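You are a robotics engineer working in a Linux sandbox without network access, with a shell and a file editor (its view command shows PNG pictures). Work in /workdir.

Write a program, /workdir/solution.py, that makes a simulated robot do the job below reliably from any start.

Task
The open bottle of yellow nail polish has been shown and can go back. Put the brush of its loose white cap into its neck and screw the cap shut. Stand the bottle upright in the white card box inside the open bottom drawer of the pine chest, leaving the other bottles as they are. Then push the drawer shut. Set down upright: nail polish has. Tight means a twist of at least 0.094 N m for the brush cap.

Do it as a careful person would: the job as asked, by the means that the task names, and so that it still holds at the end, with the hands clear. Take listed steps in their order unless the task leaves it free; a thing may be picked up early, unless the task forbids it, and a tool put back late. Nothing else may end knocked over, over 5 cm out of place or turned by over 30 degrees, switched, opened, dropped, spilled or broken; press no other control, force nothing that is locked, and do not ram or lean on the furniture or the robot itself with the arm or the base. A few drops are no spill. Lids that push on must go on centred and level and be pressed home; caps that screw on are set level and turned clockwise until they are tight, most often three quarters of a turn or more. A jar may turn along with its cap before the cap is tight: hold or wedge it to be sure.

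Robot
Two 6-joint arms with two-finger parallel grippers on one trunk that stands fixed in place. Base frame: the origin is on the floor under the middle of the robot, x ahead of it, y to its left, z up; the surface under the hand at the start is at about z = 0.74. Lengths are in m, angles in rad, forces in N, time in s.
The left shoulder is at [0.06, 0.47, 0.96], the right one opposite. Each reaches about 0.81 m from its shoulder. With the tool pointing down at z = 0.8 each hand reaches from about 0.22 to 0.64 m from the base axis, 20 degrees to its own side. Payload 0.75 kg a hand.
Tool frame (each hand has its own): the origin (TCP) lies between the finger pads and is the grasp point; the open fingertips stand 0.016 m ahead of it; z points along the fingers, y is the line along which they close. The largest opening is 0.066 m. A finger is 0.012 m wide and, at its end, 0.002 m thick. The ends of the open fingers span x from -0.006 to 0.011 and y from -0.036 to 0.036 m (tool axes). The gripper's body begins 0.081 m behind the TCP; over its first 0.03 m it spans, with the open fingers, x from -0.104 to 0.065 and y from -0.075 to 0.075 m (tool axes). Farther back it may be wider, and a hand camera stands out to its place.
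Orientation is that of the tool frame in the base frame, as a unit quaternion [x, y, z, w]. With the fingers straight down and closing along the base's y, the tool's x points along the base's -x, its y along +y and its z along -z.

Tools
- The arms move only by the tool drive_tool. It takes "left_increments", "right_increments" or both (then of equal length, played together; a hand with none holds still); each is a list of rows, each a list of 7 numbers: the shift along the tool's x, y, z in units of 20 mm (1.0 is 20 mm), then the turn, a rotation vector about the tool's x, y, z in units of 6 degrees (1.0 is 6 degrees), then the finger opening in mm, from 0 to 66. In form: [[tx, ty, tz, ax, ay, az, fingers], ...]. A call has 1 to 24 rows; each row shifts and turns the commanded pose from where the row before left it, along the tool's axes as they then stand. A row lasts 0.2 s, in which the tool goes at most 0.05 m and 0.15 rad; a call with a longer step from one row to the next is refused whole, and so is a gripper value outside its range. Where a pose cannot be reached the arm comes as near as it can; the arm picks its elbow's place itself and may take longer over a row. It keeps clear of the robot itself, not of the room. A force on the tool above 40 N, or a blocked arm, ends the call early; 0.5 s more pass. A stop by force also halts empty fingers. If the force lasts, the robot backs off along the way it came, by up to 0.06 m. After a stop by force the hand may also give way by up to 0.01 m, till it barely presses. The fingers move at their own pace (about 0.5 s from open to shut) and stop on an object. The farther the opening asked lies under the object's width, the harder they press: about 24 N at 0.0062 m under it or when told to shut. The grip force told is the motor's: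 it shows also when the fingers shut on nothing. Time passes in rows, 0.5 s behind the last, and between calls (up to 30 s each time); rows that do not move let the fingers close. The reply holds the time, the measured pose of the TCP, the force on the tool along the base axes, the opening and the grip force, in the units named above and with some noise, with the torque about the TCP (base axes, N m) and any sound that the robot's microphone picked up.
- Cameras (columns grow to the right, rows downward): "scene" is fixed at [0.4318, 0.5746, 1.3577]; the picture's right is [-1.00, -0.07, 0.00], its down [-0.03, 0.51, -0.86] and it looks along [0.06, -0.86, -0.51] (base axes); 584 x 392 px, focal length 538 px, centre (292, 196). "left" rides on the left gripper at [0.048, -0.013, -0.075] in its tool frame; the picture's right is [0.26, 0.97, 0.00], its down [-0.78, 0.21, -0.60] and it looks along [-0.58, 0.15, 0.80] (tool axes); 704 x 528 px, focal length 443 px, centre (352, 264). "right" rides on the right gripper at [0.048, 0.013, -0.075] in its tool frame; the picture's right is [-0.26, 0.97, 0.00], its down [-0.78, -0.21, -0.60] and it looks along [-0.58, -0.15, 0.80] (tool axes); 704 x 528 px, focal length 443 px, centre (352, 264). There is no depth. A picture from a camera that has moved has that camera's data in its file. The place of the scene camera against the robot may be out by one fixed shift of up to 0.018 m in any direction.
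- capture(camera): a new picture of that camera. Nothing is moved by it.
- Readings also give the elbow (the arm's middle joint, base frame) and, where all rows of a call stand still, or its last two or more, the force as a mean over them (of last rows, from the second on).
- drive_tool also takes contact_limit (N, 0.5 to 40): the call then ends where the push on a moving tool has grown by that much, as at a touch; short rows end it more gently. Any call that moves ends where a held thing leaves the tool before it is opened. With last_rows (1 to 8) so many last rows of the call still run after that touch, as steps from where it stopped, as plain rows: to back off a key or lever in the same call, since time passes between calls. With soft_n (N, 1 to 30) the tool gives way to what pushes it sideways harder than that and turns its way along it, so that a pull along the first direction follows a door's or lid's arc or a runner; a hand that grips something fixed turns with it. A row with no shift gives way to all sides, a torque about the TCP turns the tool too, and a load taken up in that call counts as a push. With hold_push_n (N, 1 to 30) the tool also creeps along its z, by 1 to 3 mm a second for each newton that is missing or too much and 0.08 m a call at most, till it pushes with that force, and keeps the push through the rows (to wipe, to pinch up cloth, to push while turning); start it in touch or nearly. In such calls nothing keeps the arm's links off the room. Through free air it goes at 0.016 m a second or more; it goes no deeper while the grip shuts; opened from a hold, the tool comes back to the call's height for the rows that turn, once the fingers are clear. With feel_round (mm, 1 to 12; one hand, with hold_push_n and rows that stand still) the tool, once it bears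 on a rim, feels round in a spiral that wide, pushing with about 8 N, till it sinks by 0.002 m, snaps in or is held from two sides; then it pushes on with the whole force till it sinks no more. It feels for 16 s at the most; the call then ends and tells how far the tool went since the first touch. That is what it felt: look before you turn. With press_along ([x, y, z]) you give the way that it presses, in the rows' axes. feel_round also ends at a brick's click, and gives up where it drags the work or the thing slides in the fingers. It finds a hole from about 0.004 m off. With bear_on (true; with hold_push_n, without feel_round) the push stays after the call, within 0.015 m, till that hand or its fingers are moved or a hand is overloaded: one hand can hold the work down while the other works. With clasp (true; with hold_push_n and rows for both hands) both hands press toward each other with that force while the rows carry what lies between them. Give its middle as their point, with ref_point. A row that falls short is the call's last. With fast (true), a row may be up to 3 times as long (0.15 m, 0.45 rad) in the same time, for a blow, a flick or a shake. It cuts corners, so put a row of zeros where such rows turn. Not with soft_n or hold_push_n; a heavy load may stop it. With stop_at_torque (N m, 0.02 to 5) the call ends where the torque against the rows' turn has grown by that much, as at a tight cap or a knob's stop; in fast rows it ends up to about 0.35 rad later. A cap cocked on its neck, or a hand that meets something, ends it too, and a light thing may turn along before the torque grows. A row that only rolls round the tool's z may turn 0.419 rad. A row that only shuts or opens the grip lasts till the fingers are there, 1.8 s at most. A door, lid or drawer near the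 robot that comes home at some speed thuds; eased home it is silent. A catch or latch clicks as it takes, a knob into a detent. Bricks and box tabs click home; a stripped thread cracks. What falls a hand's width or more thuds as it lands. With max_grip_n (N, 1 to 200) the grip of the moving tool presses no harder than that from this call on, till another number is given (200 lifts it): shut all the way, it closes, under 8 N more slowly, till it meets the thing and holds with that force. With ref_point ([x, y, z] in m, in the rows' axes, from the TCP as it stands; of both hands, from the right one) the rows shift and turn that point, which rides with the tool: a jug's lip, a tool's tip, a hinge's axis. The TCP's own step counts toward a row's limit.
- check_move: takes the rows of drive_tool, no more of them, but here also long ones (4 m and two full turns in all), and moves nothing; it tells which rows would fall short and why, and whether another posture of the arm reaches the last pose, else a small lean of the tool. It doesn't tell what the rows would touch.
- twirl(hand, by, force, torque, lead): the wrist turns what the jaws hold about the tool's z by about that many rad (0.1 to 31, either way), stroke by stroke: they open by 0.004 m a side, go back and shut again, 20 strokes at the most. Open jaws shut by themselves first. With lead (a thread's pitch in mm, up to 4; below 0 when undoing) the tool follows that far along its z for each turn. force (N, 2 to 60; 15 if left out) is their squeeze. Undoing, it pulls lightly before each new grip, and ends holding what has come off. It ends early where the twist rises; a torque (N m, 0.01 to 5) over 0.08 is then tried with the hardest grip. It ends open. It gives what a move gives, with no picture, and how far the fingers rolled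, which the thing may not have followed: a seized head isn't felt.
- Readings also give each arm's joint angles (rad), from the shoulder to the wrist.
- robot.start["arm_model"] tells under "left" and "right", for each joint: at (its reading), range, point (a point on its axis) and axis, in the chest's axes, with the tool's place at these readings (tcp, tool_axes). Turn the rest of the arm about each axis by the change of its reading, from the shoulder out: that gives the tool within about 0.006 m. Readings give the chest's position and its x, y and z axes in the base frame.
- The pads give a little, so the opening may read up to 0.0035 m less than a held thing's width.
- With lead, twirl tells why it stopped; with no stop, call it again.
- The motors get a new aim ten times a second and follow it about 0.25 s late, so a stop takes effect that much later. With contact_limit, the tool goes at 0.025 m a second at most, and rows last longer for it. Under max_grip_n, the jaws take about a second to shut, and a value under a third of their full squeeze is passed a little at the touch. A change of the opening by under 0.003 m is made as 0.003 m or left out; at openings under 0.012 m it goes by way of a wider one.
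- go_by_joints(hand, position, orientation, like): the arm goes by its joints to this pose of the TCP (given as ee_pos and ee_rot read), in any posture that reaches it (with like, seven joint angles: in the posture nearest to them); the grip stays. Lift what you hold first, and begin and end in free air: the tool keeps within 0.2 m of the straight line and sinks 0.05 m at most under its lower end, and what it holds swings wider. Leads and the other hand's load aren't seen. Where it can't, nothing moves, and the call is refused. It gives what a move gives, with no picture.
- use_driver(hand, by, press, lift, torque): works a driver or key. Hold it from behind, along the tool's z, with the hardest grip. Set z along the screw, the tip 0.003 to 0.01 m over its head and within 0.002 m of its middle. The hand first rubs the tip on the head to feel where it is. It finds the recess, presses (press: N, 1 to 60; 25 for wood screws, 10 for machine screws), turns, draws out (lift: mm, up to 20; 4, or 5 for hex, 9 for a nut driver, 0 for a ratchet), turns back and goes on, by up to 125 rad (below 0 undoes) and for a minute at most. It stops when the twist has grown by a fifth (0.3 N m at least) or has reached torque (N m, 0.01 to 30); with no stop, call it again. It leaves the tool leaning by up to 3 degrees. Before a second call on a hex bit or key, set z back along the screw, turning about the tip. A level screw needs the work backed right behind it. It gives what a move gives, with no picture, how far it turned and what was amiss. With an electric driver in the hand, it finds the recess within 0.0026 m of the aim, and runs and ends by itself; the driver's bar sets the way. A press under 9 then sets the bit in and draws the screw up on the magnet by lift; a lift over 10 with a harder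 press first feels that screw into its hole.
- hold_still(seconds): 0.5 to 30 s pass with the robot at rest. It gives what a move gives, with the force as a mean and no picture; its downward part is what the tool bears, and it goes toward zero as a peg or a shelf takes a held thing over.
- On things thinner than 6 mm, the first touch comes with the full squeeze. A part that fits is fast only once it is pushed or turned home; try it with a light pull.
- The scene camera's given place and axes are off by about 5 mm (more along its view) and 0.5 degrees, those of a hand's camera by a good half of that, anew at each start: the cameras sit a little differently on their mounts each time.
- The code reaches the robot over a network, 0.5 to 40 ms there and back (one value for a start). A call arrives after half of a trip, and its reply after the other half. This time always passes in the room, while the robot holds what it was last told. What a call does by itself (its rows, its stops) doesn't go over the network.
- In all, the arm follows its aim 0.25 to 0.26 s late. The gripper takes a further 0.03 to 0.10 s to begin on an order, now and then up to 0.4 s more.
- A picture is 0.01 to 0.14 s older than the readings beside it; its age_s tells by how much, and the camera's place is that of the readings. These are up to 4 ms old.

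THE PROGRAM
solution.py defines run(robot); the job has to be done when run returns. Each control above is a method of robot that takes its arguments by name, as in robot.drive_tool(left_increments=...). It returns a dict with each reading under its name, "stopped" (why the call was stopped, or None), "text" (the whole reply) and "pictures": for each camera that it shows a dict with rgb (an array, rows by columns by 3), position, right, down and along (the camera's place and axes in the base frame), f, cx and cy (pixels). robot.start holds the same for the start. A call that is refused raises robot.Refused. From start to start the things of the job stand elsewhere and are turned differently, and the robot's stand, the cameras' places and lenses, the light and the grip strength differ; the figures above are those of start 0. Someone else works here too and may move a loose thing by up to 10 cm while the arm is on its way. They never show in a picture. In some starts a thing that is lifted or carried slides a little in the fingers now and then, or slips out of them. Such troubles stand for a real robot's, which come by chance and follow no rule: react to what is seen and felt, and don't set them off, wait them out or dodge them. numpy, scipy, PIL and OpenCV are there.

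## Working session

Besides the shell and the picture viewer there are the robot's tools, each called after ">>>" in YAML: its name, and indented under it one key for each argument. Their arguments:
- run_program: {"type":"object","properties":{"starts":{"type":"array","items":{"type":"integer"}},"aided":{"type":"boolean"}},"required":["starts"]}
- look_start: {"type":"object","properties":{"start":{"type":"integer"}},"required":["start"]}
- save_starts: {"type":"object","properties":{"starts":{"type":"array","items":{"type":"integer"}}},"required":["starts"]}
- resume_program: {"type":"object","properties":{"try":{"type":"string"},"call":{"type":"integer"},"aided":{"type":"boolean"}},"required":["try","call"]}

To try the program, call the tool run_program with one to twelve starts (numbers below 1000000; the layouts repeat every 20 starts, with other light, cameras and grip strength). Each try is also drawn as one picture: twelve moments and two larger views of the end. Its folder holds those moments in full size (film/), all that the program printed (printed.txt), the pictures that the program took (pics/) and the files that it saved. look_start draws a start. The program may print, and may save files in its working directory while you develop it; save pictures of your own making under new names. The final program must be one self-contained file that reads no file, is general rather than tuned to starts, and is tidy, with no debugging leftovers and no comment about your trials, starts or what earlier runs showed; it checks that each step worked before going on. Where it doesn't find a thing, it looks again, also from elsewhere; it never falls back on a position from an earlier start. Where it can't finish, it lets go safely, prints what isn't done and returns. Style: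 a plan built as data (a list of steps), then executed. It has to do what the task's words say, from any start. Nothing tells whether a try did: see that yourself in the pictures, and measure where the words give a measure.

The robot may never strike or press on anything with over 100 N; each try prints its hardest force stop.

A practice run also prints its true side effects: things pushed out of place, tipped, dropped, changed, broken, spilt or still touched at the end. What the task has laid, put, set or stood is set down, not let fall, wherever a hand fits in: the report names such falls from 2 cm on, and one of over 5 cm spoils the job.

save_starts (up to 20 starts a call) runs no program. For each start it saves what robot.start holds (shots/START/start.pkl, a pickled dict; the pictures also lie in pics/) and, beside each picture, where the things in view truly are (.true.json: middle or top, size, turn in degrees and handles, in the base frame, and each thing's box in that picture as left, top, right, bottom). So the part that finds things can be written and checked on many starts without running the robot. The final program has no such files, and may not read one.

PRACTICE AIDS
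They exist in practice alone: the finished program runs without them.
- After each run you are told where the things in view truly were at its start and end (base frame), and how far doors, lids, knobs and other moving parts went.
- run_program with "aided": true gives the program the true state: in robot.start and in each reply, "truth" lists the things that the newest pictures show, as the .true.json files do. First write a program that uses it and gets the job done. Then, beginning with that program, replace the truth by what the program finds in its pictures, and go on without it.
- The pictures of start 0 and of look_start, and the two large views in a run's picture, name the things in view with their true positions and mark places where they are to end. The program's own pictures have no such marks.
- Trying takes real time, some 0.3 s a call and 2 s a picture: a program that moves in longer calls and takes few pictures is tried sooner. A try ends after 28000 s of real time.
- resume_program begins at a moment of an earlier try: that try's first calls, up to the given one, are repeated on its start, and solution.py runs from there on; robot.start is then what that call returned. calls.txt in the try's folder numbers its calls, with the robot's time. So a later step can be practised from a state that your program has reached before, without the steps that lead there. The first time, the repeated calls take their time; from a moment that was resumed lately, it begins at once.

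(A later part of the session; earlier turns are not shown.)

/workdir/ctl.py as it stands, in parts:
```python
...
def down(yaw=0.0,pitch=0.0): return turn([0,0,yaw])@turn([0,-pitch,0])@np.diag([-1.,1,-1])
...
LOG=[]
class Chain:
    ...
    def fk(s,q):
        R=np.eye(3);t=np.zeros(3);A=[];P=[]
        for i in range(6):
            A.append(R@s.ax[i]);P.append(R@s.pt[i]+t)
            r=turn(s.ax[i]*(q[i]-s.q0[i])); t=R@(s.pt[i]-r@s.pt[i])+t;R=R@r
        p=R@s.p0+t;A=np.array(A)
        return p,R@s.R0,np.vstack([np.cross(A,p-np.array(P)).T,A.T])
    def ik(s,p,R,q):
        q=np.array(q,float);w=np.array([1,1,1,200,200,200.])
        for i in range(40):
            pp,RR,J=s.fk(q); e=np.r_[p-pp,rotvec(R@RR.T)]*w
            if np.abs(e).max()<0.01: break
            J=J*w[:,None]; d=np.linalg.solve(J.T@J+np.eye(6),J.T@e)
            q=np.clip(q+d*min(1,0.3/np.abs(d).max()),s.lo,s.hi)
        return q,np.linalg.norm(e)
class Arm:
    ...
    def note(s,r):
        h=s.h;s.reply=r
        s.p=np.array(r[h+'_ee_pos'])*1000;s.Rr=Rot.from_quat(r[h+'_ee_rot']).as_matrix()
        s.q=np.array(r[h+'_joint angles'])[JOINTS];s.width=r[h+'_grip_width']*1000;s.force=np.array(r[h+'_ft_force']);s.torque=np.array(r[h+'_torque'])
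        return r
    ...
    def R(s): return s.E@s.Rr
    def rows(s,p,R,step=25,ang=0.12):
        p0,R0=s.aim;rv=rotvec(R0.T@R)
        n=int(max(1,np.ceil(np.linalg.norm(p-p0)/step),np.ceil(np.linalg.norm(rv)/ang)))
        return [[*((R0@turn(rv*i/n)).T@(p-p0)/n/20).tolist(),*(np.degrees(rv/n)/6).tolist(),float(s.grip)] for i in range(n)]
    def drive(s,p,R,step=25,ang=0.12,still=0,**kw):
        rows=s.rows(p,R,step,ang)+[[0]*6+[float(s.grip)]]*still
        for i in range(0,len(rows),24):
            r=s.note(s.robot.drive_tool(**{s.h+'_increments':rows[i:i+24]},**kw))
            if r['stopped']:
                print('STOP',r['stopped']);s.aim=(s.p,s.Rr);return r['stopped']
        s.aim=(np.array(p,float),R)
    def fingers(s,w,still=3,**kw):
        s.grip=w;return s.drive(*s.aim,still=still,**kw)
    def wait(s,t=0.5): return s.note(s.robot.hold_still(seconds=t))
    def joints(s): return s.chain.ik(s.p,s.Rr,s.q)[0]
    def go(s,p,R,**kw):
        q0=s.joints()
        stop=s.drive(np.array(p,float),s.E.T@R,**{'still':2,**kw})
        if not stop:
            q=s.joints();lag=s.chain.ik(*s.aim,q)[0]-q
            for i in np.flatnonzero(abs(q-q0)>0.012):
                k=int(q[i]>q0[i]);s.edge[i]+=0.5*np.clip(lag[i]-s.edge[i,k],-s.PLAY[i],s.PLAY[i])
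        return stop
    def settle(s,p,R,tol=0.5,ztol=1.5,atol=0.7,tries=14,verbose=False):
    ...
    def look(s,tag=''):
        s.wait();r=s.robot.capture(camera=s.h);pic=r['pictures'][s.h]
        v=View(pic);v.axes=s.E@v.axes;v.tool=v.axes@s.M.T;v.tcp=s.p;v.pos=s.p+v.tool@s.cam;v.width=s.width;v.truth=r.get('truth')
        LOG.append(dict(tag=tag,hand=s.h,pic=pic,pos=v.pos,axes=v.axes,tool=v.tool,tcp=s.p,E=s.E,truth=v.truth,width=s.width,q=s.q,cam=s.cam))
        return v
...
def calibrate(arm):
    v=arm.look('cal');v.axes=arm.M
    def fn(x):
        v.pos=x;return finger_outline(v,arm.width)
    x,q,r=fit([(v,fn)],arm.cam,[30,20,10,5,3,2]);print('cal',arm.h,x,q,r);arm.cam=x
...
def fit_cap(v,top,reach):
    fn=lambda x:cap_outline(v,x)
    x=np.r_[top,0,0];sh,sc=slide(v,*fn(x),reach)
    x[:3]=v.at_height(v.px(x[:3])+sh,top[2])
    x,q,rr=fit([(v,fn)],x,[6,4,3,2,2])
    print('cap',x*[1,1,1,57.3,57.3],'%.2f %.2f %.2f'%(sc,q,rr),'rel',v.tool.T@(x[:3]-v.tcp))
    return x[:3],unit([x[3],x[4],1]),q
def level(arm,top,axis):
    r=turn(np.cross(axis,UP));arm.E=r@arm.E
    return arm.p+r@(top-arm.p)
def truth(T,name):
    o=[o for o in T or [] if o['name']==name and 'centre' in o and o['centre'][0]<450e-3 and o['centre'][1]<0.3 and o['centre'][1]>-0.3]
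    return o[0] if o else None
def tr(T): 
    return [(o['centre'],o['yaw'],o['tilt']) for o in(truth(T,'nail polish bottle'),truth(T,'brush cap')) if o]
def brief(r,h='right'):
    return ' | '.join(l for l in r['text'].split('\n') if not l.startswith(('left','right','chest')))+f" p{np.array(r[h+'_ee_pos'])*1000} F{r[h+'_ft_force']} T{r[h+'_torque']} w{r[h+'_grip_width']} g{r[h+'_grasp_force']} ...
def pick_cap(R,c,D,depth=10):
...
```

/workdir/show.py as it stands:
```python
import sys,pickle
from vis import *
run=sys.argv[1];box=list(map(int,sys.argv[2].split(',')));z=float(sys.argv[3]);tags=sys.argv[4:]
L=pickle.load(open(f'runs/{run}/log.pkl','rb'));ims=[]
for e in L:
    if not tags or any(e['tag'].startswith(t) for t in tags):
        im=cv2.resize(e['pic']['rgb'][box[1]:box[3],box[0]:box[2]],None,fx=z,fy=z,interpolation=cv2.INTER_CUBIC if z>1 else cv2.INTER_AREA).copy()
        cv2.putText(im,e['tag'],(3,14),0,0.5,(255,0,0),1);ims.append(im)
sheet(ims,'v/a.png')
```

View /workdir/v/a.png

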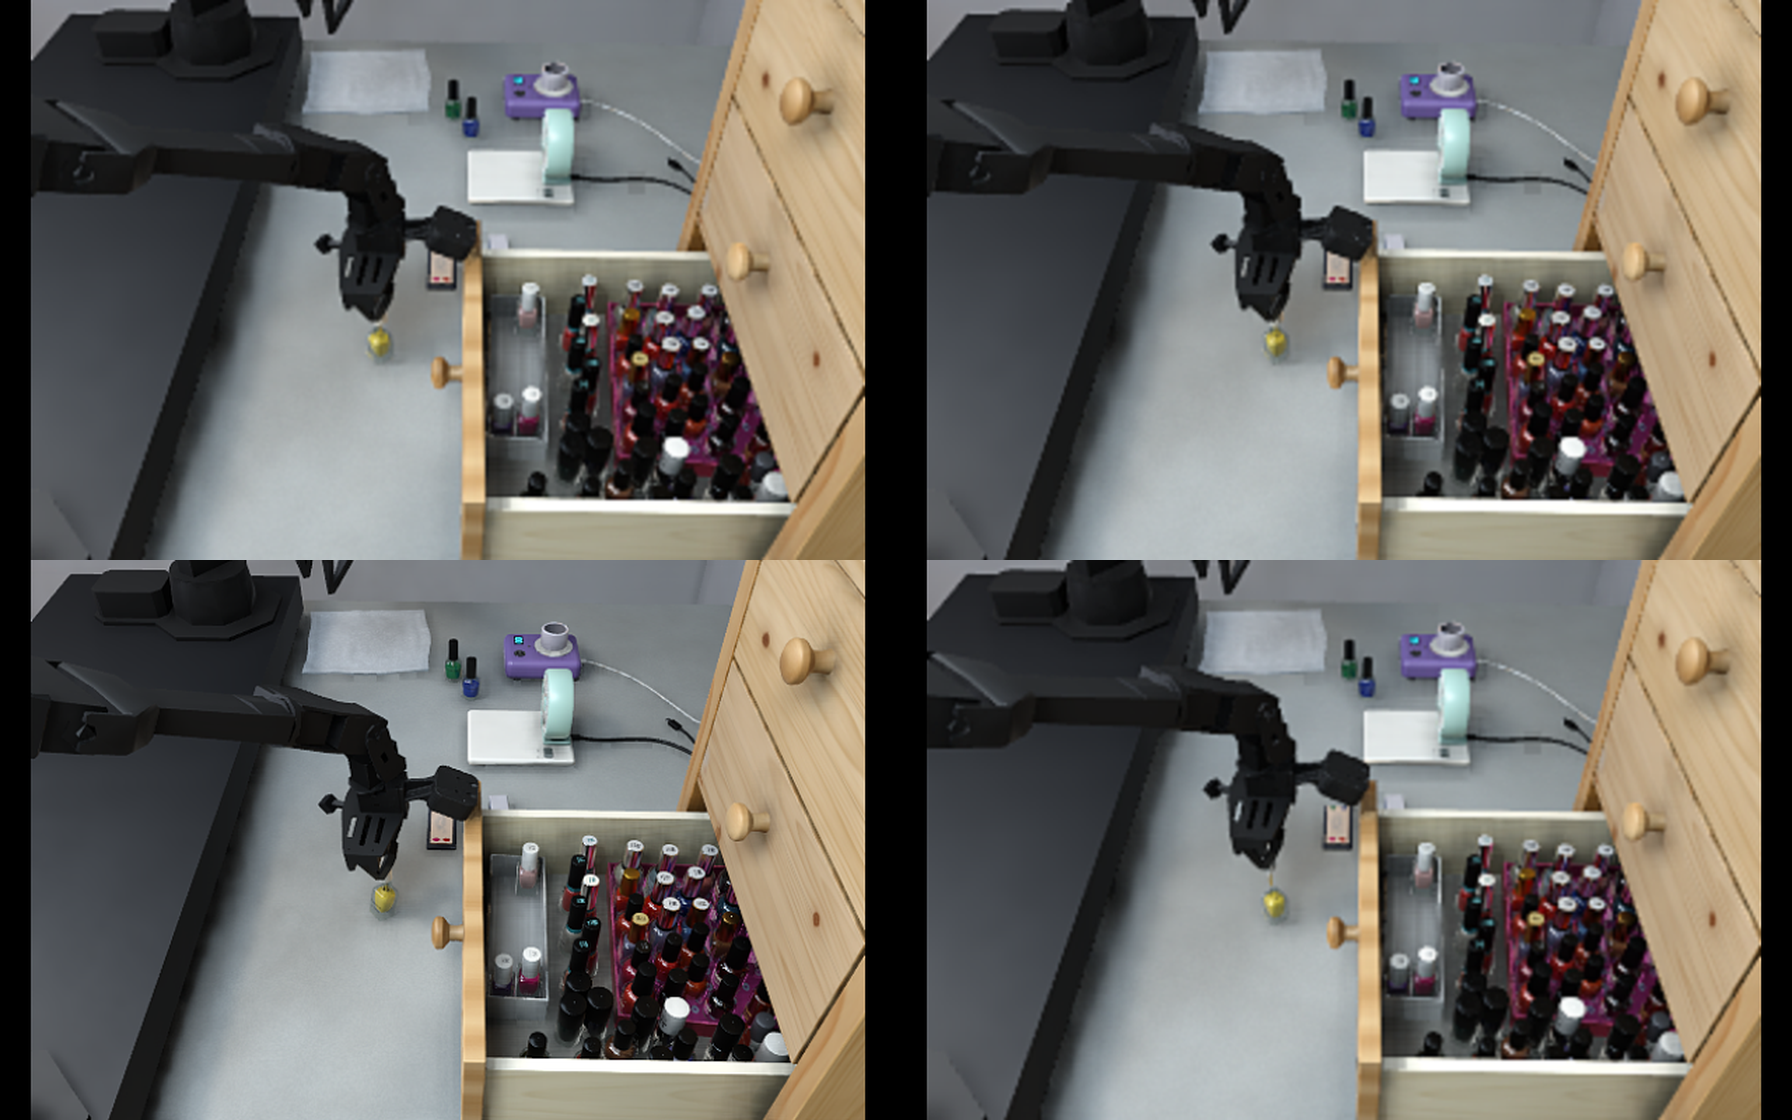

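```bash
cd /workdir
cat > e7.py <<'E'
def run(robot):
    L=Arm(robot,'left');R=Arm(robot,'right');T=robot.start['truth']
    b=np.array(truth(T,'nail polish bottle')['centre'])*1000;c=np.array(truth(T,'brush cap')['centre'])*1000+[0,0,29]
    try:
        L.go([280,300,980],down(0.6))
        R.go([300,-150,1000],down(0));calibrate(R)
        D=down(0);top=pick_cap(R,c,D)
        off=top-c;g=R.p.copy()
        R.go(g+[0,0,85],D,step=10)
        t=np.r_[b[:2]+off[:2],g[2]+70]
        for k,dz in enumerate((0,-10,-15,-15,-7)):
            t[2]+=dz;R.go(t,D,step=10);R.settle(t,D);v=R.look(f'b{k}');print(tr(v.truth))
            t[:2]+=0.7*(b[:2]-np.array(truth(v.truth,'brush cap')['centre'][:2])*1000)
        print(brief(R.wait()))
        R.robot=None;pickle.dump(R.__dict__|{'chain':R.chain.__dict__,'reply':None},open('arm.pkl','wb'));R.robot=robot
        import os;print(os.getcwd(),os.path.exists('/workdir/vis.py'))
        print('push')
        for k in range(3):
            r=R.note(robot.drive_tool(right_increments=[[0,0,0,0,0,0,0]]*8,hold_push_n=5));print(brief(r))
        R.look('seated')
    finally:
        pickle.dump(LOG,open('log.pkl','wb'))
E
cat vis.py ctl.py e7.py > solution.py
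```

```text
(no output)
```

>>> run_program:
  starts: [7]
  aided: true

```text
start 7: the program ran to its end; ended at 102 s after 81 calls; force stops 0; side effects: polish lemon/cap is still touched; picture: runs/011_start7/film.png
truly, at the start (base frame, m): nail polish bottle middle [0.277, -0.081, 0.765], turned 40.0 degrees; white card box top [0.535, -0.202, 0.802], turned -93.0 degrees; bottom drawer middle [0.643, -0.248, 0.831], slid to 0.253 (shut 0.0, open 0.27); brush cap middle [0.33, 0.0, 0.769], turned -90.0 degrees; brush cap middle [0.517, -0.279, 0.84], turned -94.0 degrees; swatch plate middle [0.45, 0.04, 0.745], turned -90.0 degrees; brush cap middle [0.545, -0.271, 0.84], turned -94.0 degrees; brush cap middle [0.545, -0.362, 0.836], turned -60.0 degrees; nail polish bottle middle [0.517, -0.279, 0.827], turned -94.0 degrees; brush cap middle [0.552, -0.125, 0.84], turned -94.0 degrees; nail polish bottle middle [0.545, -0.271, 0.827], turned -94.0 degrees; brush cap middle [0.592, -0.266, 0.843], turned -98.0 degrees; brush cap middle [0.581, -0.319, 0.833], turned -120.0 degrees; buffing block middle [0.53, 0.04, 0.752], turned -86.0 degrees; brush cap middle [0.589, -0.294, 0.833], turned -50.0 degrees; brush cap middle [0.605, -0.239, 0.843], turned -90.0 degrees
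truly, at the end (base frame, m): nail polish bottle middle [0.278, -0.078, 0.765], turned 44.0 degrees; white card box top [0.535, -0.202, 0.802], turned -93.0 degrees; bottom drawer middle [0.643, -0.248, 0.831], slid to 0.253 (shut 0.0, open 0.27); brush cap middle [0.279, -0.077, 0.789], turned -89.0 degrees; swatch plate middle [0.45, 0.04, 0.745], turned -90.0 degrees; nail polish bottle middle [0.552, -0.125, 0.827], turned -94.0 degrees; buffing block middle [0.53, 0.04, 0.752], turned -86.0 degrees; brush cap middle [0.552, -0.125, 0.84], turned -94.0 degrees; brush cap middle [0.46, 0.42, 0.779], turned -90.0 degrees; card box middle [0.535, -0.202, 0.818], turned -93.0 degrees; brush cap middle [0.49, 0.365, 0.779], turned -90.0 degrees; settled polish bottle middle [0.46, 0.42, 0.765], turned -90.0 degrees; settled polish bottle middle [0.49, 0.365, 0.765], turned -90.0 degrees; nail polish bottle middle [0.517, -0.279, 0.827], turned -94.0 degrees; brush cap middle [0.517, -0.279, 0.84], turned -94.0 degrees; nail polish bottle middle [0.545, -0.271, 0.827], turned -94.0 degrees
truly, parts that move: bottom drawer slides from 0 (shut) to 270 (open) mm: 253 at the start, 253 to 253 on the way, 253 at the end; nail dryer switch turns from -11 (shut) to 11 (open) degrees: -11 at the start, -11 to -11 on the way, -11 at the end
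cal right [ 46.98   9.83 -72.85] 1.0 0.16125331694754041
cap [325.55   5.38 802.44  -0.03  -2.18] 0.99 0.91 0.12 rel [-7.39  6.99 66.81]
  settle 2 True [-0.39  0.84  0.62] [ 0.23 -0.03  0.23] [ -2   3 -23   1  -3  12  -2   8  -5   4  -8   4]
cap [326.11   3.25 801.46  -0.31   0.26] 0.94 0.90 0.27 rel [-0.1   1.29 25.24]
  settle 9 True [-0.12  0.37 -0.24] [ 0.2   0.13 -0.58] [ -1   5 -22   2   0  20   0  13 -10  -1  -8   4]
cap [326.99   3.17 799.73   0.44  -0.08] 0.92 0.78 0.31 rel [-0.52 -0.05 -7.33]
E [-2.  -0.1 -0. ]
  settle 7 True [-0.46  0.08 -0.26] [-0.3   0.57 -0.22] [ -3   4 -22   2   1  18   0  13  -6  -2  -8   4]
16.9 13.9 [([0.277, -0.081, 0.765], 40.0, 0), ([0.33, -0.001, 0.769], -90.0, 0)]
cap [326.29   2.99 800.77  -0.57   0.51] 0.92 0.88 0.24 rel [  0.84   0.41 -10.68]
  settle 2 True [-0.46  0.18  0.6 ] [ 0.39 -0.   -0.34] [ -3   4 -32  -5  -3  16   0  14  -6   0  -8   4]
[([0.277, -0.081, 0.765], 40.0, 0), ([0.278, -0.082, 0.839], -90.0, 1)]
  settle 6 True [-0.06  0.18  0.4 ] [ 0.16 -0.12 -0.  ] [ -2   3 -32   6  -3  14   0  20  -5   1  -9   1]
[([0.277, -0.081, 0.765], 40.0, 0), ([0.277, -0.081, 0.829], -90.0, 1)]
  settle 6 True [0.04 0.28 1.1 ] [ 0.05  0.11 -0.34] [ -3   4 -32  11  -4  13   0  20  -8  -3  -9   1]
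[([0.277, -0.081, 0.765], 40.0, 0), ([0.276, -0.081, 0.814], -90.0, 1)]
  settle 8 True [ 0.04  0.38 -0.5 ] [-0.18  0.1   0.23] [ -1   6 -32  32  -4  21   0  19 -13  -2  -9   1]
[([0.277, -0.08, 0.765], 39.0, 0), ([0.276, -0.08, 0.808], -88.0, 2)]
  settle 3 True [ 0.04 -0.12 -0.5 ] [ 0.28 -0.02  0.34] [ -2   6 -34  25  -3  21   2  21 -10  -1  -9   1]
[([0.277, -0.082, 0.765], 41.0, 0), ([0.277, -0.081, 0.801], -89.0, 1)]
clock: 94.8 p[274.4 -77.9 813.3] F[2.7, 4.5, 2.4] T[-0.26, 0.16, -0.03] w0.0169 g12.5 q6 1.058 [([0.277, -0.082, 0.765], 41.0, 0), ([0.277, -0.081, 0.801], -89.0, 1)]
/workdir/runs/011_start7 True
push
clock: 96.9 p[276.6 -74.1 801.3] F[0.1, -0.2, 13.4] T[-0.44, 0.28, -0.03] w0.0169 g12.5 q6 1.058 [([0.278, -0.078, 0.765], 44.0, 1), ([0.279, -0.077, 0.789], -89.0, 1)]
clock: 99.0 p[276.5 -74.1 801.1] F[1.5, 1.0, 10.7] T[-0.38, 0.18, 0.0] w0.0169 g12.1 q6 1.058 [([0.278, -0.078, 0.765], 44.0, 0), ([0.279, -0.077, 0.789], -89.0, 0)]
clock: 101.1 p[276.5 -74.  801. ] F[1.0, 0.2, 11.4] T[-0.36, 0.22, 0.02] w0.0169 g12.5 q6 1.058 [([0.278, -0.078, 0.765], 44.0, 0), ([0.279, -0.077, 0.789], -89.0, 0)]
```

```bash
cd /workdir && python show.py 011_start7 230,20,470,330 2.1 b seated && tail -30 runs/011_start7/calls.txt
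```

```text
52 68.0 s drive_tool
53 69.3 s drive_tool
54 70.6 s drive_tool
55 71.9 s drive_tool
56 73.3 s drive_tool
57 74.3 s hold_still
58 74.3 s capture
59 75.7 s drive_tool
60 77.0 s drive_tool
61 78.3 s drive_tool
62 79.9 s drive_tool
63 81.2 s drive_tool
64 82.5 s drive_tool
65 83.8 s drive_tool
66 85.2 s drive_tool
67 86.5 s drive_tool
68 87.6 s hold_still
69 87.6 s capture
70 88.7 s drive_tool
71 90.0 s drive_tool
72 91.4 s drive_tool
73 92.8 s drive_tool
74 93.8 s hold_still
75 93.8 s capture
76 94.8 s hold_still
77 96.9 s drive_tool
78 99.0 s drive_tool
79 101.1 s drive_tool
80 102.1 s hold_still
81 102.1 s capture
```

View /workdir/v/a.png

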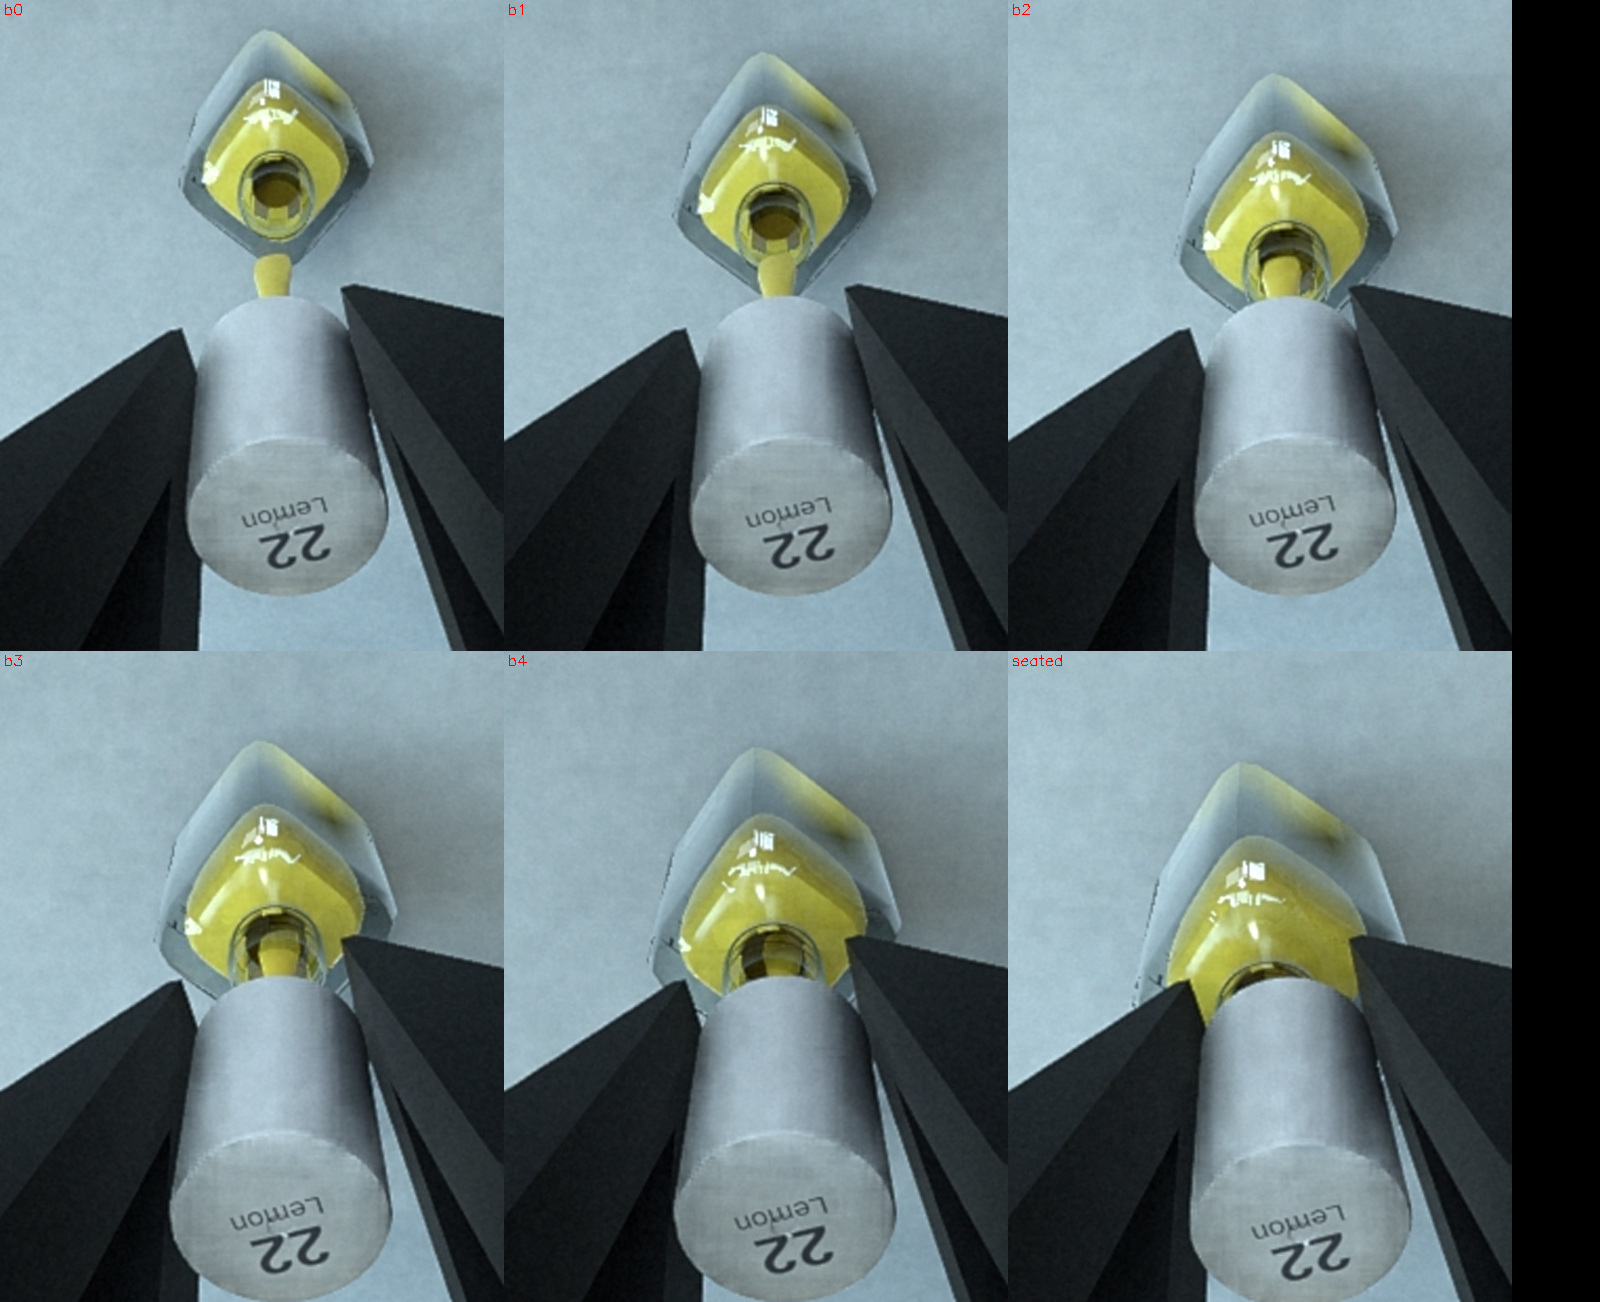

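```bash
cd /workdir && python -c "
import pickle
s=pickle.load(open('shots/7/start.pkl','rb'));print(s['arm_model']['right']['range'],s['arm_model']['right']['axis'])"
cat >> ctl.py <<'E'
def revive(robot,run):
    d=pickle.load(open(f'/workdir/runs/{run}/arm.pkl','rb'));R=Arm.__new__(Arm);R.__dict__.update(d)
    R.chain=Chain.__new__(Chain);R.chain.__dict__.update(d['chain']);R.robot=robot;R.note(robot.start);return R
E
cat > e8.py <<'E'
def run(robot):
    R=revive(robot,'011_start7')
    try:
        for k in range(2):
            r=R.note(robot.drive_tool(right_increments=[[0,0,0,0,0,-2,0]]*4,hold_push_n=5));print('ccw',brief(r))
        for k in range(4):
            r=R.note(robot.drive_tool(right_increments=[[0,0,0,0,0,2,0]]*3,hold_push_n=5));print('cw',brief(r))
        R.look('t')
        r=R.note(robot.drive_tool(right_increments=[[0,0,0,0,0,0,0]]*8,hold_push_n=10,feel_round=3));print('feel',brief(r))
        R.look('f')
        r=R.note(robot.drive_tool(right_increments=[[0,0,0,0,0,0,26]]*4));print('open',brief(r))
        R.look('o')
    finally:
        pickle.dump(LOG,open('log.pkl','wb'))
E
cat vis.py ctl.py e8.py > solution.py
```

```text
[[-3.05433, 3.05433], [-1.81514, 1.22173], [0.0, 0.0], [0.03491, 3.10669], [-3.05433, 3.05433], [-1.8326, 2.19911], [-3.05433, 3.05433]] [[0.0, 0.0, 1.0], [-0.4697, 0.8828, 0.0], [0.0, 0.0, 0.0], [-0.4697, 0.8828, 0.0], [0.8828, 0.4697, 0.0044], [-0.4697, 0.8828, -0.0004], [-0.0106, -0.0061, -0.9999]]
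```

>>> resume_program:
  try: "011_start7"
  call: 81
  aided: true

```text
start 7: the program ran to its end; ended at 131 s after 14 calls; force stops 0; side effects: none; picture: runs/012_start7/film.png
truly, at the start (base frame, m): nail polish bottle middle [0.277, -0.081, 0.765], turned 40.0 degrees; white card box top [0.535, -0.202, 0.802], turned -93.0 degrees; bottom drawer middle [0.643, -0.248, 0.831], slid to 0.253 (shut 0.0, open 0.27); brush cap middle [0.33, 0.0, 0.769], turned -90.0 degrees; brush cap middle [0.517, -0.279, 0.84], turned -94.0 degrees; swatch plate middle [0.45, 0.04, 0.745], turned -90.0 degrees; brush cap middle [0.545, -0.271, 0.84], turned -94.0 degrees; brush cap middle [0.545, -0.362, 0.836], turned -60.0 degrees; nail polish bottle middle [0.517, -0.279, 0.827], turned -94.0 degrees; brush cap middle [0.552, -0.125, 0.84], turned -94.0 degrees; nail polish bottle middle [0.545, -0.271, 0.827], turned -94.0 degrees; brush cap middle [0.592, -0.266, 0.843], turned -98.0 degrees; brush cap middle [0.581, -0.319, 0.833], turned -120.0 degrees; buffing block middle [0.53, 0.04, 0.752], turned -86.0 degrees; brush cap middle [0.589, -0.294, 0.833], turned -50.0 degrees; brush cap middle [0.605, -0.239, 0.843], turned -90.0 degrees
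truly, at the end (base frame, m): nail polish bottle middle [0.28, -0.076, 0.765], turned 1.0 degrees; white card box top [0.535, -0.202, 0.802], turned -93.0 degrees; bottom drawer middle [0.643, -0.248, 0.831], slid to 0.253 (shut 0.0, open 0.27); brush cap middle [0.28, -0.076, 0.781], turned -136.0 degrees; swatch plate middle [0.45, 0.04, 0.745], turned -90.0 degrees; nail polish bottle middle [0.552, -0.125, 0.827], turned -94.0 degrees; buffing block middle [0.53, 0.04, 0.752], turned -86.0 degrees; brush cap middle [0.552, -0.125, 0.84], turned -94.0 degrees; brush cap middle [0.46, 0.42, 0.779], turned -90.0 degrees; card box middle [0.535, -0.202, 0.818], turned -93.0 degrees; brush cap middle [0.49, 0.365, 0.779], turned -90.0 degrees; settled polish bottle middle [0.46, 0.42, 0.765], turned -90.0 degrees; settled polish bottle middle [0.49, 0.365, 0.765], turned -90.0 degrees; nail polish bottle middle [0.517, -0.279, 0.827], turned -94.0 degrees; brush cap middle [0.517, -0.279, 0.84], turned -94.0 degrees; nail polish bottle middle [0.545, -0.271, 0.827], turned -94.0 degrees
truly, parts that move: bottom drawer slides from 0 (shut) to 270 (open) mm: 253 at the start, 253 to 253 on the way, 253 at the end; nail dryer switch turns from -11 (shut) to 11 (open) degrees: -11 at the start, -11 to -11 on the way, -11 at the end
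ccw clock: 103.6 p[275.5 -73.1 801. ] F[-0.2, 2.2, 11.7] T[-0.39, 0.06, -0.02] w0.0169 g13.3 q6 0.223 [([0.278, -0.078, 0.765], 44.0, 0), ([0.278, -0.076, 0.789], -41.0, 1)]
ccw clock: 104.9 p[275.5 -73.  800.7] F[1.1, 2.9, 11.3] T[-0.35, 0.27, -0.06] w0.0169 g12.7 q6 -0.607 [([0.279, -0.079, 0.765], 47.0, 0), ([0.278, -0.076, 0.788], 7.0, 4)]
cw clock: 106.0 p[275.8 -73.6 800.4] F[0.1, -2.2, 9.6] T[-0.02, 0.12, 0.05] w0.0169 g12.6 q6 0.002 [([0.277, -0.077, 0.765], 38.0, 0), ([0.278, -0.077, 0.788], -28.0, 5)]
cw clock: 107.1 p[274.9 -75.1 796.1] F[0.0, -2.3, 3.8] T[0.16, 0.03, -0.01] w0.0169 g12.2 q6 0.632 [([0.277, -0.078, 0.765], 33.0, 1), ([0.277, -0.078, 0.784], -64.0, 4)]
cw clock: 108.2 p[277.3 -73.  795.7] F[2.4, 2.4, 15.0] T[-0.48, 0.28, 0.08] w0.0169 g12.7 q6 1.257 [([0.279, -0.075, 0.765], 11.0, 0), ([0.279, -0.075, 0.784], -99.0, 4)]
cw clock: 109.3 p[277.4 -73.5 795.8] F[1.7, 2.2, 8.7] T[-0.07, -0.08, 0.17] w0.0169 g12.6 q6 1.881 [([0.28, -0.076, 0.765], 4.0, 0), ([0.28, -0.076, 0.784], -135.0, 4)]
feel clock: 127.5 | the right tool went since the first touch: [0.0001, -0.0011, 0.0] p[277.7 -74.4 795.6] F[6.5, 15.9, 11.6] T[-0.32, 0.29, 0.01] w0.0169 g12.1 q6 1.892 [([0.28, -0.077, 0.765], 1.0, 2), ([0.28, -0.077, 0.784], -136.0, 5)]
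open clock: 130.5 p[277.8 -74.6 796.1] F[-1.4, -1.2, -0.4] T[0.27, -0.11, -0.04] w0.0258 g0.1 q6 1.892 [([0.28, -0.076, 0.765], 1.0, 0), ([0.28, -0.076, 0.781], -136.0, 0)]
```

```bash
cd /workdir && cat > e9.py <<'E'
def yaws(r):
    t=tr(r['truth']);return (t[1][1]-t[0][1])%360 if len(t)==2 else None
def run(robot):
    R=revive(robot,'011_start7')
    try:
        r=robot.drive_tool(right_increments=[[0,0,-0.5,0,0,0,34]]*2+[[0,0,0,0,0,-3.5,34]]*11,contact_limit=None) if 0 else robot.drive_tool(right_increments=[[0,0,-0.5,0,0,0,34]]*2+[[0,0,0,0,0,-3.5,34]]*11)
        R.note(r);print(brief(r));R.grip=34
        # bring the aim to the measured pose
        R.aim=(R.p,R.Rr);R.edge=np.array([[-3,4],[-25,2],[-3,16],[0,14],[-8,0],[-9,1]])*1e-3
        yaw=np.arctan2(-R.R[1,0],-R.R[0,0]);print('yaw',yaw);D=down(yaw)
        top=np.array([277,-73,812.])
        top,ax,q=fit_cap(R.look('c0'),top,50);top=level(R,top,ax)
        R.go(top+[0,0,-10],D,step=8);R.settle(top+[0,0,-10],D)
        top,ax,q=fit_cap(R.look('c1'),top,10);top=level(R,top,ax)
        R.settle(top+[0,0,-10],D)
        R.fingers(0,still=6,max_grip_n=200);print(brief(R.reply))
        R.robot=None;pickle.dump(R.__dict__|{'chain':R.chain.__dict__,'reply':None},open('arm.pkl','wb'));R.robot=robot
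        r=R.note(robot.drive_tool(right_increments=[[0,0,0,0,0,0,0]]*5,hold_push_n=5));print(brief(r))
        for k in range(8):
            r=R.note(robot.drive_tool(right_increments=[[0,0,0,0,0,2,0]]*3+[[0]*7]*2,hold_push_n=5));print('cw',yaws(r),brief(r))
        R.look('t')
    finally:
        pickle.dump(LOG,open('log.pkl','wb'))
E
cat vis.py ctl.py e9.py > solution.py; cat runs/012_start7/calls.txt | tail -16
```

```text
80 102.1 s hold_still
81 102.1 s capture
82 103.6 s drive_tool
83 104.9 s drive_tool
84 106.0 s drive_tool
85 107.1 s drive_tool
86 108.2 s drive_tool
87 109.3 s drive_tool
88 110.3 s hold_still
89 110.3 s capture
90 127.5 s drive_tool
91 128.5 s hold_still
92 128.5 s capture
93 130.5 s drive_tool
94 131.5 s hold_still
95 131.5 s capture
```

```bash
cd /workdir && cat > e9.py <<'E'
def yaws(r):
    t=tr(r['truth']);return (t[1][1]-t[0][1])%360 if len(t)==2 else None
def run(robot):
    R=revive(robot,'011_start7')
    try:
        r=robot.drive_tool(right_increments=[[0,0,-0.5,0,0,0,34]]*3+[[0,0,0,0,0,-3.5,34]]*11)
        R.note(r);print(brief(r));R.grip=34
        p,Rr=R.p,R.Rr
        r=R.note(robot.go_by_joints(hand='right',position=(p/1000).tolist(),orientation=Rot.from_matrix(Rr).as_quat().tolist()));print(brief(r))
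        R.aim=(p,Rr);R.edge=np.array([[-3,4],[-25,2],[-3,16],[0,14],[-8,0],[-9,1]])*1e-3
        yaw=np.arctan2(-R.R[1,0],-R.R[0,0]);print('yaw',yaw);D=down(yaw)
        top=np.array([277,-73,812.])
        top,ax,q=fit_cap(R.look('c0'),top,50);top=level(R,top,ax)
        R.go(top+[0,0,-10],D,step=8);R.settle(top+[0,0,-10],D)
        top,ax,q=fit_cap(R.look('c1'),top,10);top=level(R,top,ax)
        R.settle(top+[0,0,-10],D)
        R.fingers(0,still=6,max_grip_n=200);print(brief(R.reply))
        R.robot=None;pickle.dump(R.__dict__|{'chain':R.chain.__dict__,'reply':None},open('arm.pkl','wb'));R.robot=robot
        r=R.note(robot.drive_tool(right_increments=[[0,0,0,0,0,0,0]]*5,hold_push_n=5));print(brief(r))
        for k in range(8):
            r=R.note(robot.drive_tool(right_increments=[[0,0,0,0,0,2,0]]*3+[[0]*7]*2,hold_push_n=5));print('cw',yaws(r),brief(r))
        R.look('t')
    finally:
        pickle.dump(LOG,open('log.pkl','wb'))
E
cat vis.py ctl.py e9.py > solution.py
```

```text
(no output)
```

>>> resume_program:
  try: "012_start7"
  call: 95
  aided: true

```text
start 7: the program ran to its end; ended at 175 s after 33 calls; force stops 0; side effects: polish lemon/cap is still touched; picture: runs/013_start7/film.png
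truly, at the start (base frame, m): nail polish bottle middle [0.277, -0.081, 0.765], turned 40.0 degrees; white card box top [0.535, -0.202, 0.802], turned -93.0 degrees; bottom drawer middle [0.643, -0.248, 0.831], slid to 0.253 (shut 0.0, open 0.27); brush cap middle [0.33, 0.0, 0.769], turned -90.0 degrees; brush cap middle [0.517, -0.279, 0.84], turned -94.0 degrees; swatch plate middle [0.45, 0.04, 0.745], turned -90.0 degrees; brush cap middle [0.545, -0.271, 0.84], turned -94.0 degrees; brush cap middle [0.545, -0.362, 0.836], turned -60.0 degrees; nail polish bottle middle [0.517, -0.279, 0.827], turned -94.0 degrees; brush cap middle [0.552, -0.125, 0.84], turned -94.0 degrees; nail polish bottle middle [0.545, -0.271, 0.827], turned -94.0 degrees; brush cap middle [0.592, -0.266, 0.843], turned -98.0 degrees; brush cap middle [0.581, -0.319, 0.833], turned -120.0 degrees; buffing block middle [0.53, 0.04, 0.752], turned -86.0 degrees; brush cap middle [0.589, -0.294, 0.833], turned -50.0 degrees; brush cap middle [0.605, -0.239, 0.843], turned -90.0 degrees
truly, at the end (base frame, m): nail polish bottle middle [0.283, -0.081, 0.767], turned -25.0 degrees; white card box top [0.535, -0.202, 0.802], turned -93.0 degrees; bottom drawer middle [0.643, -0.248, 0.831], slid to 0.253 (shut 0.0, open 0.27); brush cap middle [0.284, -0.082, 0.781], turned -63.0 degrees; swatch plate middle [0.45, 0.04, 0.745], turned -90.0 degrees; nail polish bottle middle [0.552, -0.125, 0.827], turned -94.0 degrees; brush cap middle [0.552, -0.125, 0.84], turned -94.0 degrees; card box middle [0.535, -0.202, 0.818], turned -93.0 degrees; brush cap middle [0.46, 0.42, 0.779], turned -90.0 degrees; brush cap middle [0.49, 0.365, 0.779], turned -90.0 degrees; nail polish bottle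 middle [0.517, -0.279, 0.827], turned -94.0 degrees; settled polish bottle middle [0.46, 0.42, 0.765], turned -90.0 degrees; brush cap middle [0.517, -0.279, 0.84], turned -94.0 degrees; settled polish bottle middle [0.49, 0.365, 0.765], turned -90.0 degrees; nail polish bottle middle [0.545, -0.271, 0.827], turned -94.0 degrees; nail polish bottle middle [0.601, -0.153, 0.824], turned -105.0 degrees
truly, parts that move: bottom drawer slides from 0 (shut) to 270 (open) mm: 253 at the start, 253 to 253 on the way, 253 at the end
clock: 134.8 p[275.2 -88.8 804.4] F[5.2, 9.5, -5.9] T[0.01, 0.03, -0.08] w0.0338 g0.2 q6 -2.135 [([0.272, -0.081, 0.767], 0.0, 16), ([0.268, -0.082, 0.783], -136.0, 16)]
clock: 135.6 p[274.4 -89.8 802.1] F[-0.8, -2.2, 3.8] T[0.02, 0.04, 0.0] w0.0338 g0.1 q6 -2.135 [([0.272, -0.082, 0.768], 0.0, 17), ([0.267, -0.083, 0.783], -136.0, 17)]
yaw -3.1060067790004564
cap [285.39 -82.61 813.72   3.63  -0.93] 0.66 0.33 0.72 rel [ 11.2   -6.66 -12.24]
  settle 8 True [ 0.12 -0.01  0.97] [ 0.23 -0.21 -0.43] [ -3   3 -28  -1 -17  13  -3  12  -5   6  -8   2]
cap [285.83 -80.38 816.59   1.41  -0.72] 0.69 0.42 0.69 rel [  1.55  -2.12 -13.41]
  settle 6 True [0.   0.19 0.7 ] [-0.2  -0.19 -0.75] [ -2   4 -28  -1 -18  13  -5   9  -3   8  -6   2]
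clock: 160.1 p[285.6 -80.2 805.8] F[6.0, 7.8, 2.7] T[-0.38, 0.26, 0.08] w0.0144 g20.9 q6 -2.283 [([0.279, -0.082, 0.766], 2.0, 3), ([0.279, -0.083, 0.782], -135.0, 3)]
clock: 161.6 p[286.7 -77.7 805.3] F[2.8, 0.9, 11.4] T[-0.6, 0.2, 0.1] w0.0144 g20.6 q6 -2.283 [([0.28, -0.081, 0.765], 0.0, 1), ([0.28, -0.081, 0.782], -136.0, 2)]
cw 197.0 clock: 163.1 p[286.3 -77.4 805.2] F[2.2, 0.8, 10.5] T[-0.04, 0.0, 0.07] w0.0143 g20.8 q6 -1.658 [([0.28, -0.077, 0.765], -9.0, 2), ([0.28, -0.077, 0.782], -172.0, 2)]
cw 169.0 clock: 164.6 p[284.7 -77.7 805.3] F[-4.8, -8.4, 7.4] T[0.31, -0.18, -0.04] w0.0143 g21.0 q6 -1.028 [([0.28, -0.074, 0.766], -16.0, 5), ([0.281, -0.074, 0.782], 153.0, 5)]
cw 139.0 clock: 166.1 p[282.8 -76.5 806. ] F[-0.6, 2.0, 8.6] T[-0.13, 0.07, 0.12] w0.0143 g21.0 q6 -0.408 [([0.281, -0.072, 0.767], -22.0, 7), ([0.283, -0.072, 0.782], 117.0, 7)]
cw 103.0 clock: 167.6 p[280.8 -75.9 806.6] F[-4.5, -3.2, 8.4] T[0.29, -0.01, -0.01] w0.0141 g20.4 q6 0.225 [([0.283, -0.073, 0.767], -22.0, 9), ([0.285, -0.073, 0.782], 81.0, 9)]
cw 66.0 clock: 169.1 p[280.8 -74.7 806.3] F[-3.5, -2.7, 11.0] T[-0.2, 0.23, 0.06] w0.0143 g21.1 q6 0.85 [([0.285, -0.075, 0.767], -20.0, 10), ([0.287, -0.076, 0.782], 46.0, 10)]
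cw 32.0 clock: 170.6 p[281.9 -74.2 806.3] F[-3.3, -0.9, 9.6] T[0.03, 0.15, -0.01] w0.0141 g20.7 q6 1.484 [([0.285, -0.078, 0.767], -23.0, 10), ([0.287, -0.079, 0.782], 9.0, 10)]
cw 359.0 clock: 172.1 p[283.4 -73.8 806.3] F[-0.9, -0.4, 9.8] T[-0.15, 0.13, 0.07] w0.0143 g21.2 q6 2.107 [([0.285, -0.08, 0.767], -26.0, 9), ([0.286, -0.082, 0.782], -27.0, 9)]
cw 322.0 clock: 173.7 p[284.8 -73.6 805.6] F[2.8, 5.7, 12.5] T[-0.43, 0.21, 0.08] w0.0143 g20.7 q6 2.738 [([0.283, -0.081, 0.767], -25.0, 7), ([0.284, -0.082, 0.781], -63.0, 8)]
```

```bash
cd /workdir
cat > e10.py <<'E'
REC=[]
def rec(R,tag):
    q=R.joints();qa=R.chain.ik(*R.aim,q)[0];J=R.chain.fk(q)[2].copy();J[:3]/=1000
    REC.append(dict(tag=tag,q=q,lag=qa-q,tau=J.T@np.r_[R.force,R.torque],p=R.p,W=np.r_[R.force,R.torque]));return qa-q
def glide(R,p,D,step=5,hold=2):
    q0=R.joints();p0,R0=R.p,R.Rr;n=int(max(1,np.ceil(np.linalg.norm(p-p0)/step)))
    q1=R.chain.ik(p,D,q0)[0];d=q1-q0;side=(d>0).astype(int);mid=R.edge.mean(1);idx=np.arange(6)
    use=abs(d)>0.001
    kick=np.where(use,R.edge[idx,side],mid);rows=[]
    for k in list(range(n+1))+[n]*hold:
        to=R.chain.fk(q0+d*k/n+kick)[:2];rows+=R.rows(*to);R.aim=to
    R.note(R.robot.drive_tool(right_increments=rows));lag=rec(R,'end');e1=R.p-p
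    moved=R.joints()-q0;ok=use&(moved*np.sign(d)>0.003)
    R.edge[idx,side]+=ok*0.7*(lag-R.edge[idx,side])
    R.drive(*R.chain.fk(R.joints()+R.edge.mean(1))[:2],still=2);rec(R,'mid')
    print('glide',p-p0,'err',e1,R.p-p,'d',(d*1000).round(),'lag',(lag*1000).round(1))
def run(robot):
    L=Arm(robot,'left');R=Arm(robot,'right')
    try:
        L.go([280,300,980],down(0.6))
        for c in([300,-50,900],[400,-200,1000]):
            c=np.array(c,float);D=down(0)
            R.go(c+[0,0,40],D)
            for dz in(30,20,10,0,-10,-15,-20,-23,-26,-16,-6,4,34,24,14,44):
                glide(R,c+[0,0,dz],D)
    finally:
        pickle.dump(REC,open('rec.pkl','wb'))
E
cat vis.py ctl.py e10.py > solution.py
```

```text
(no output)
```

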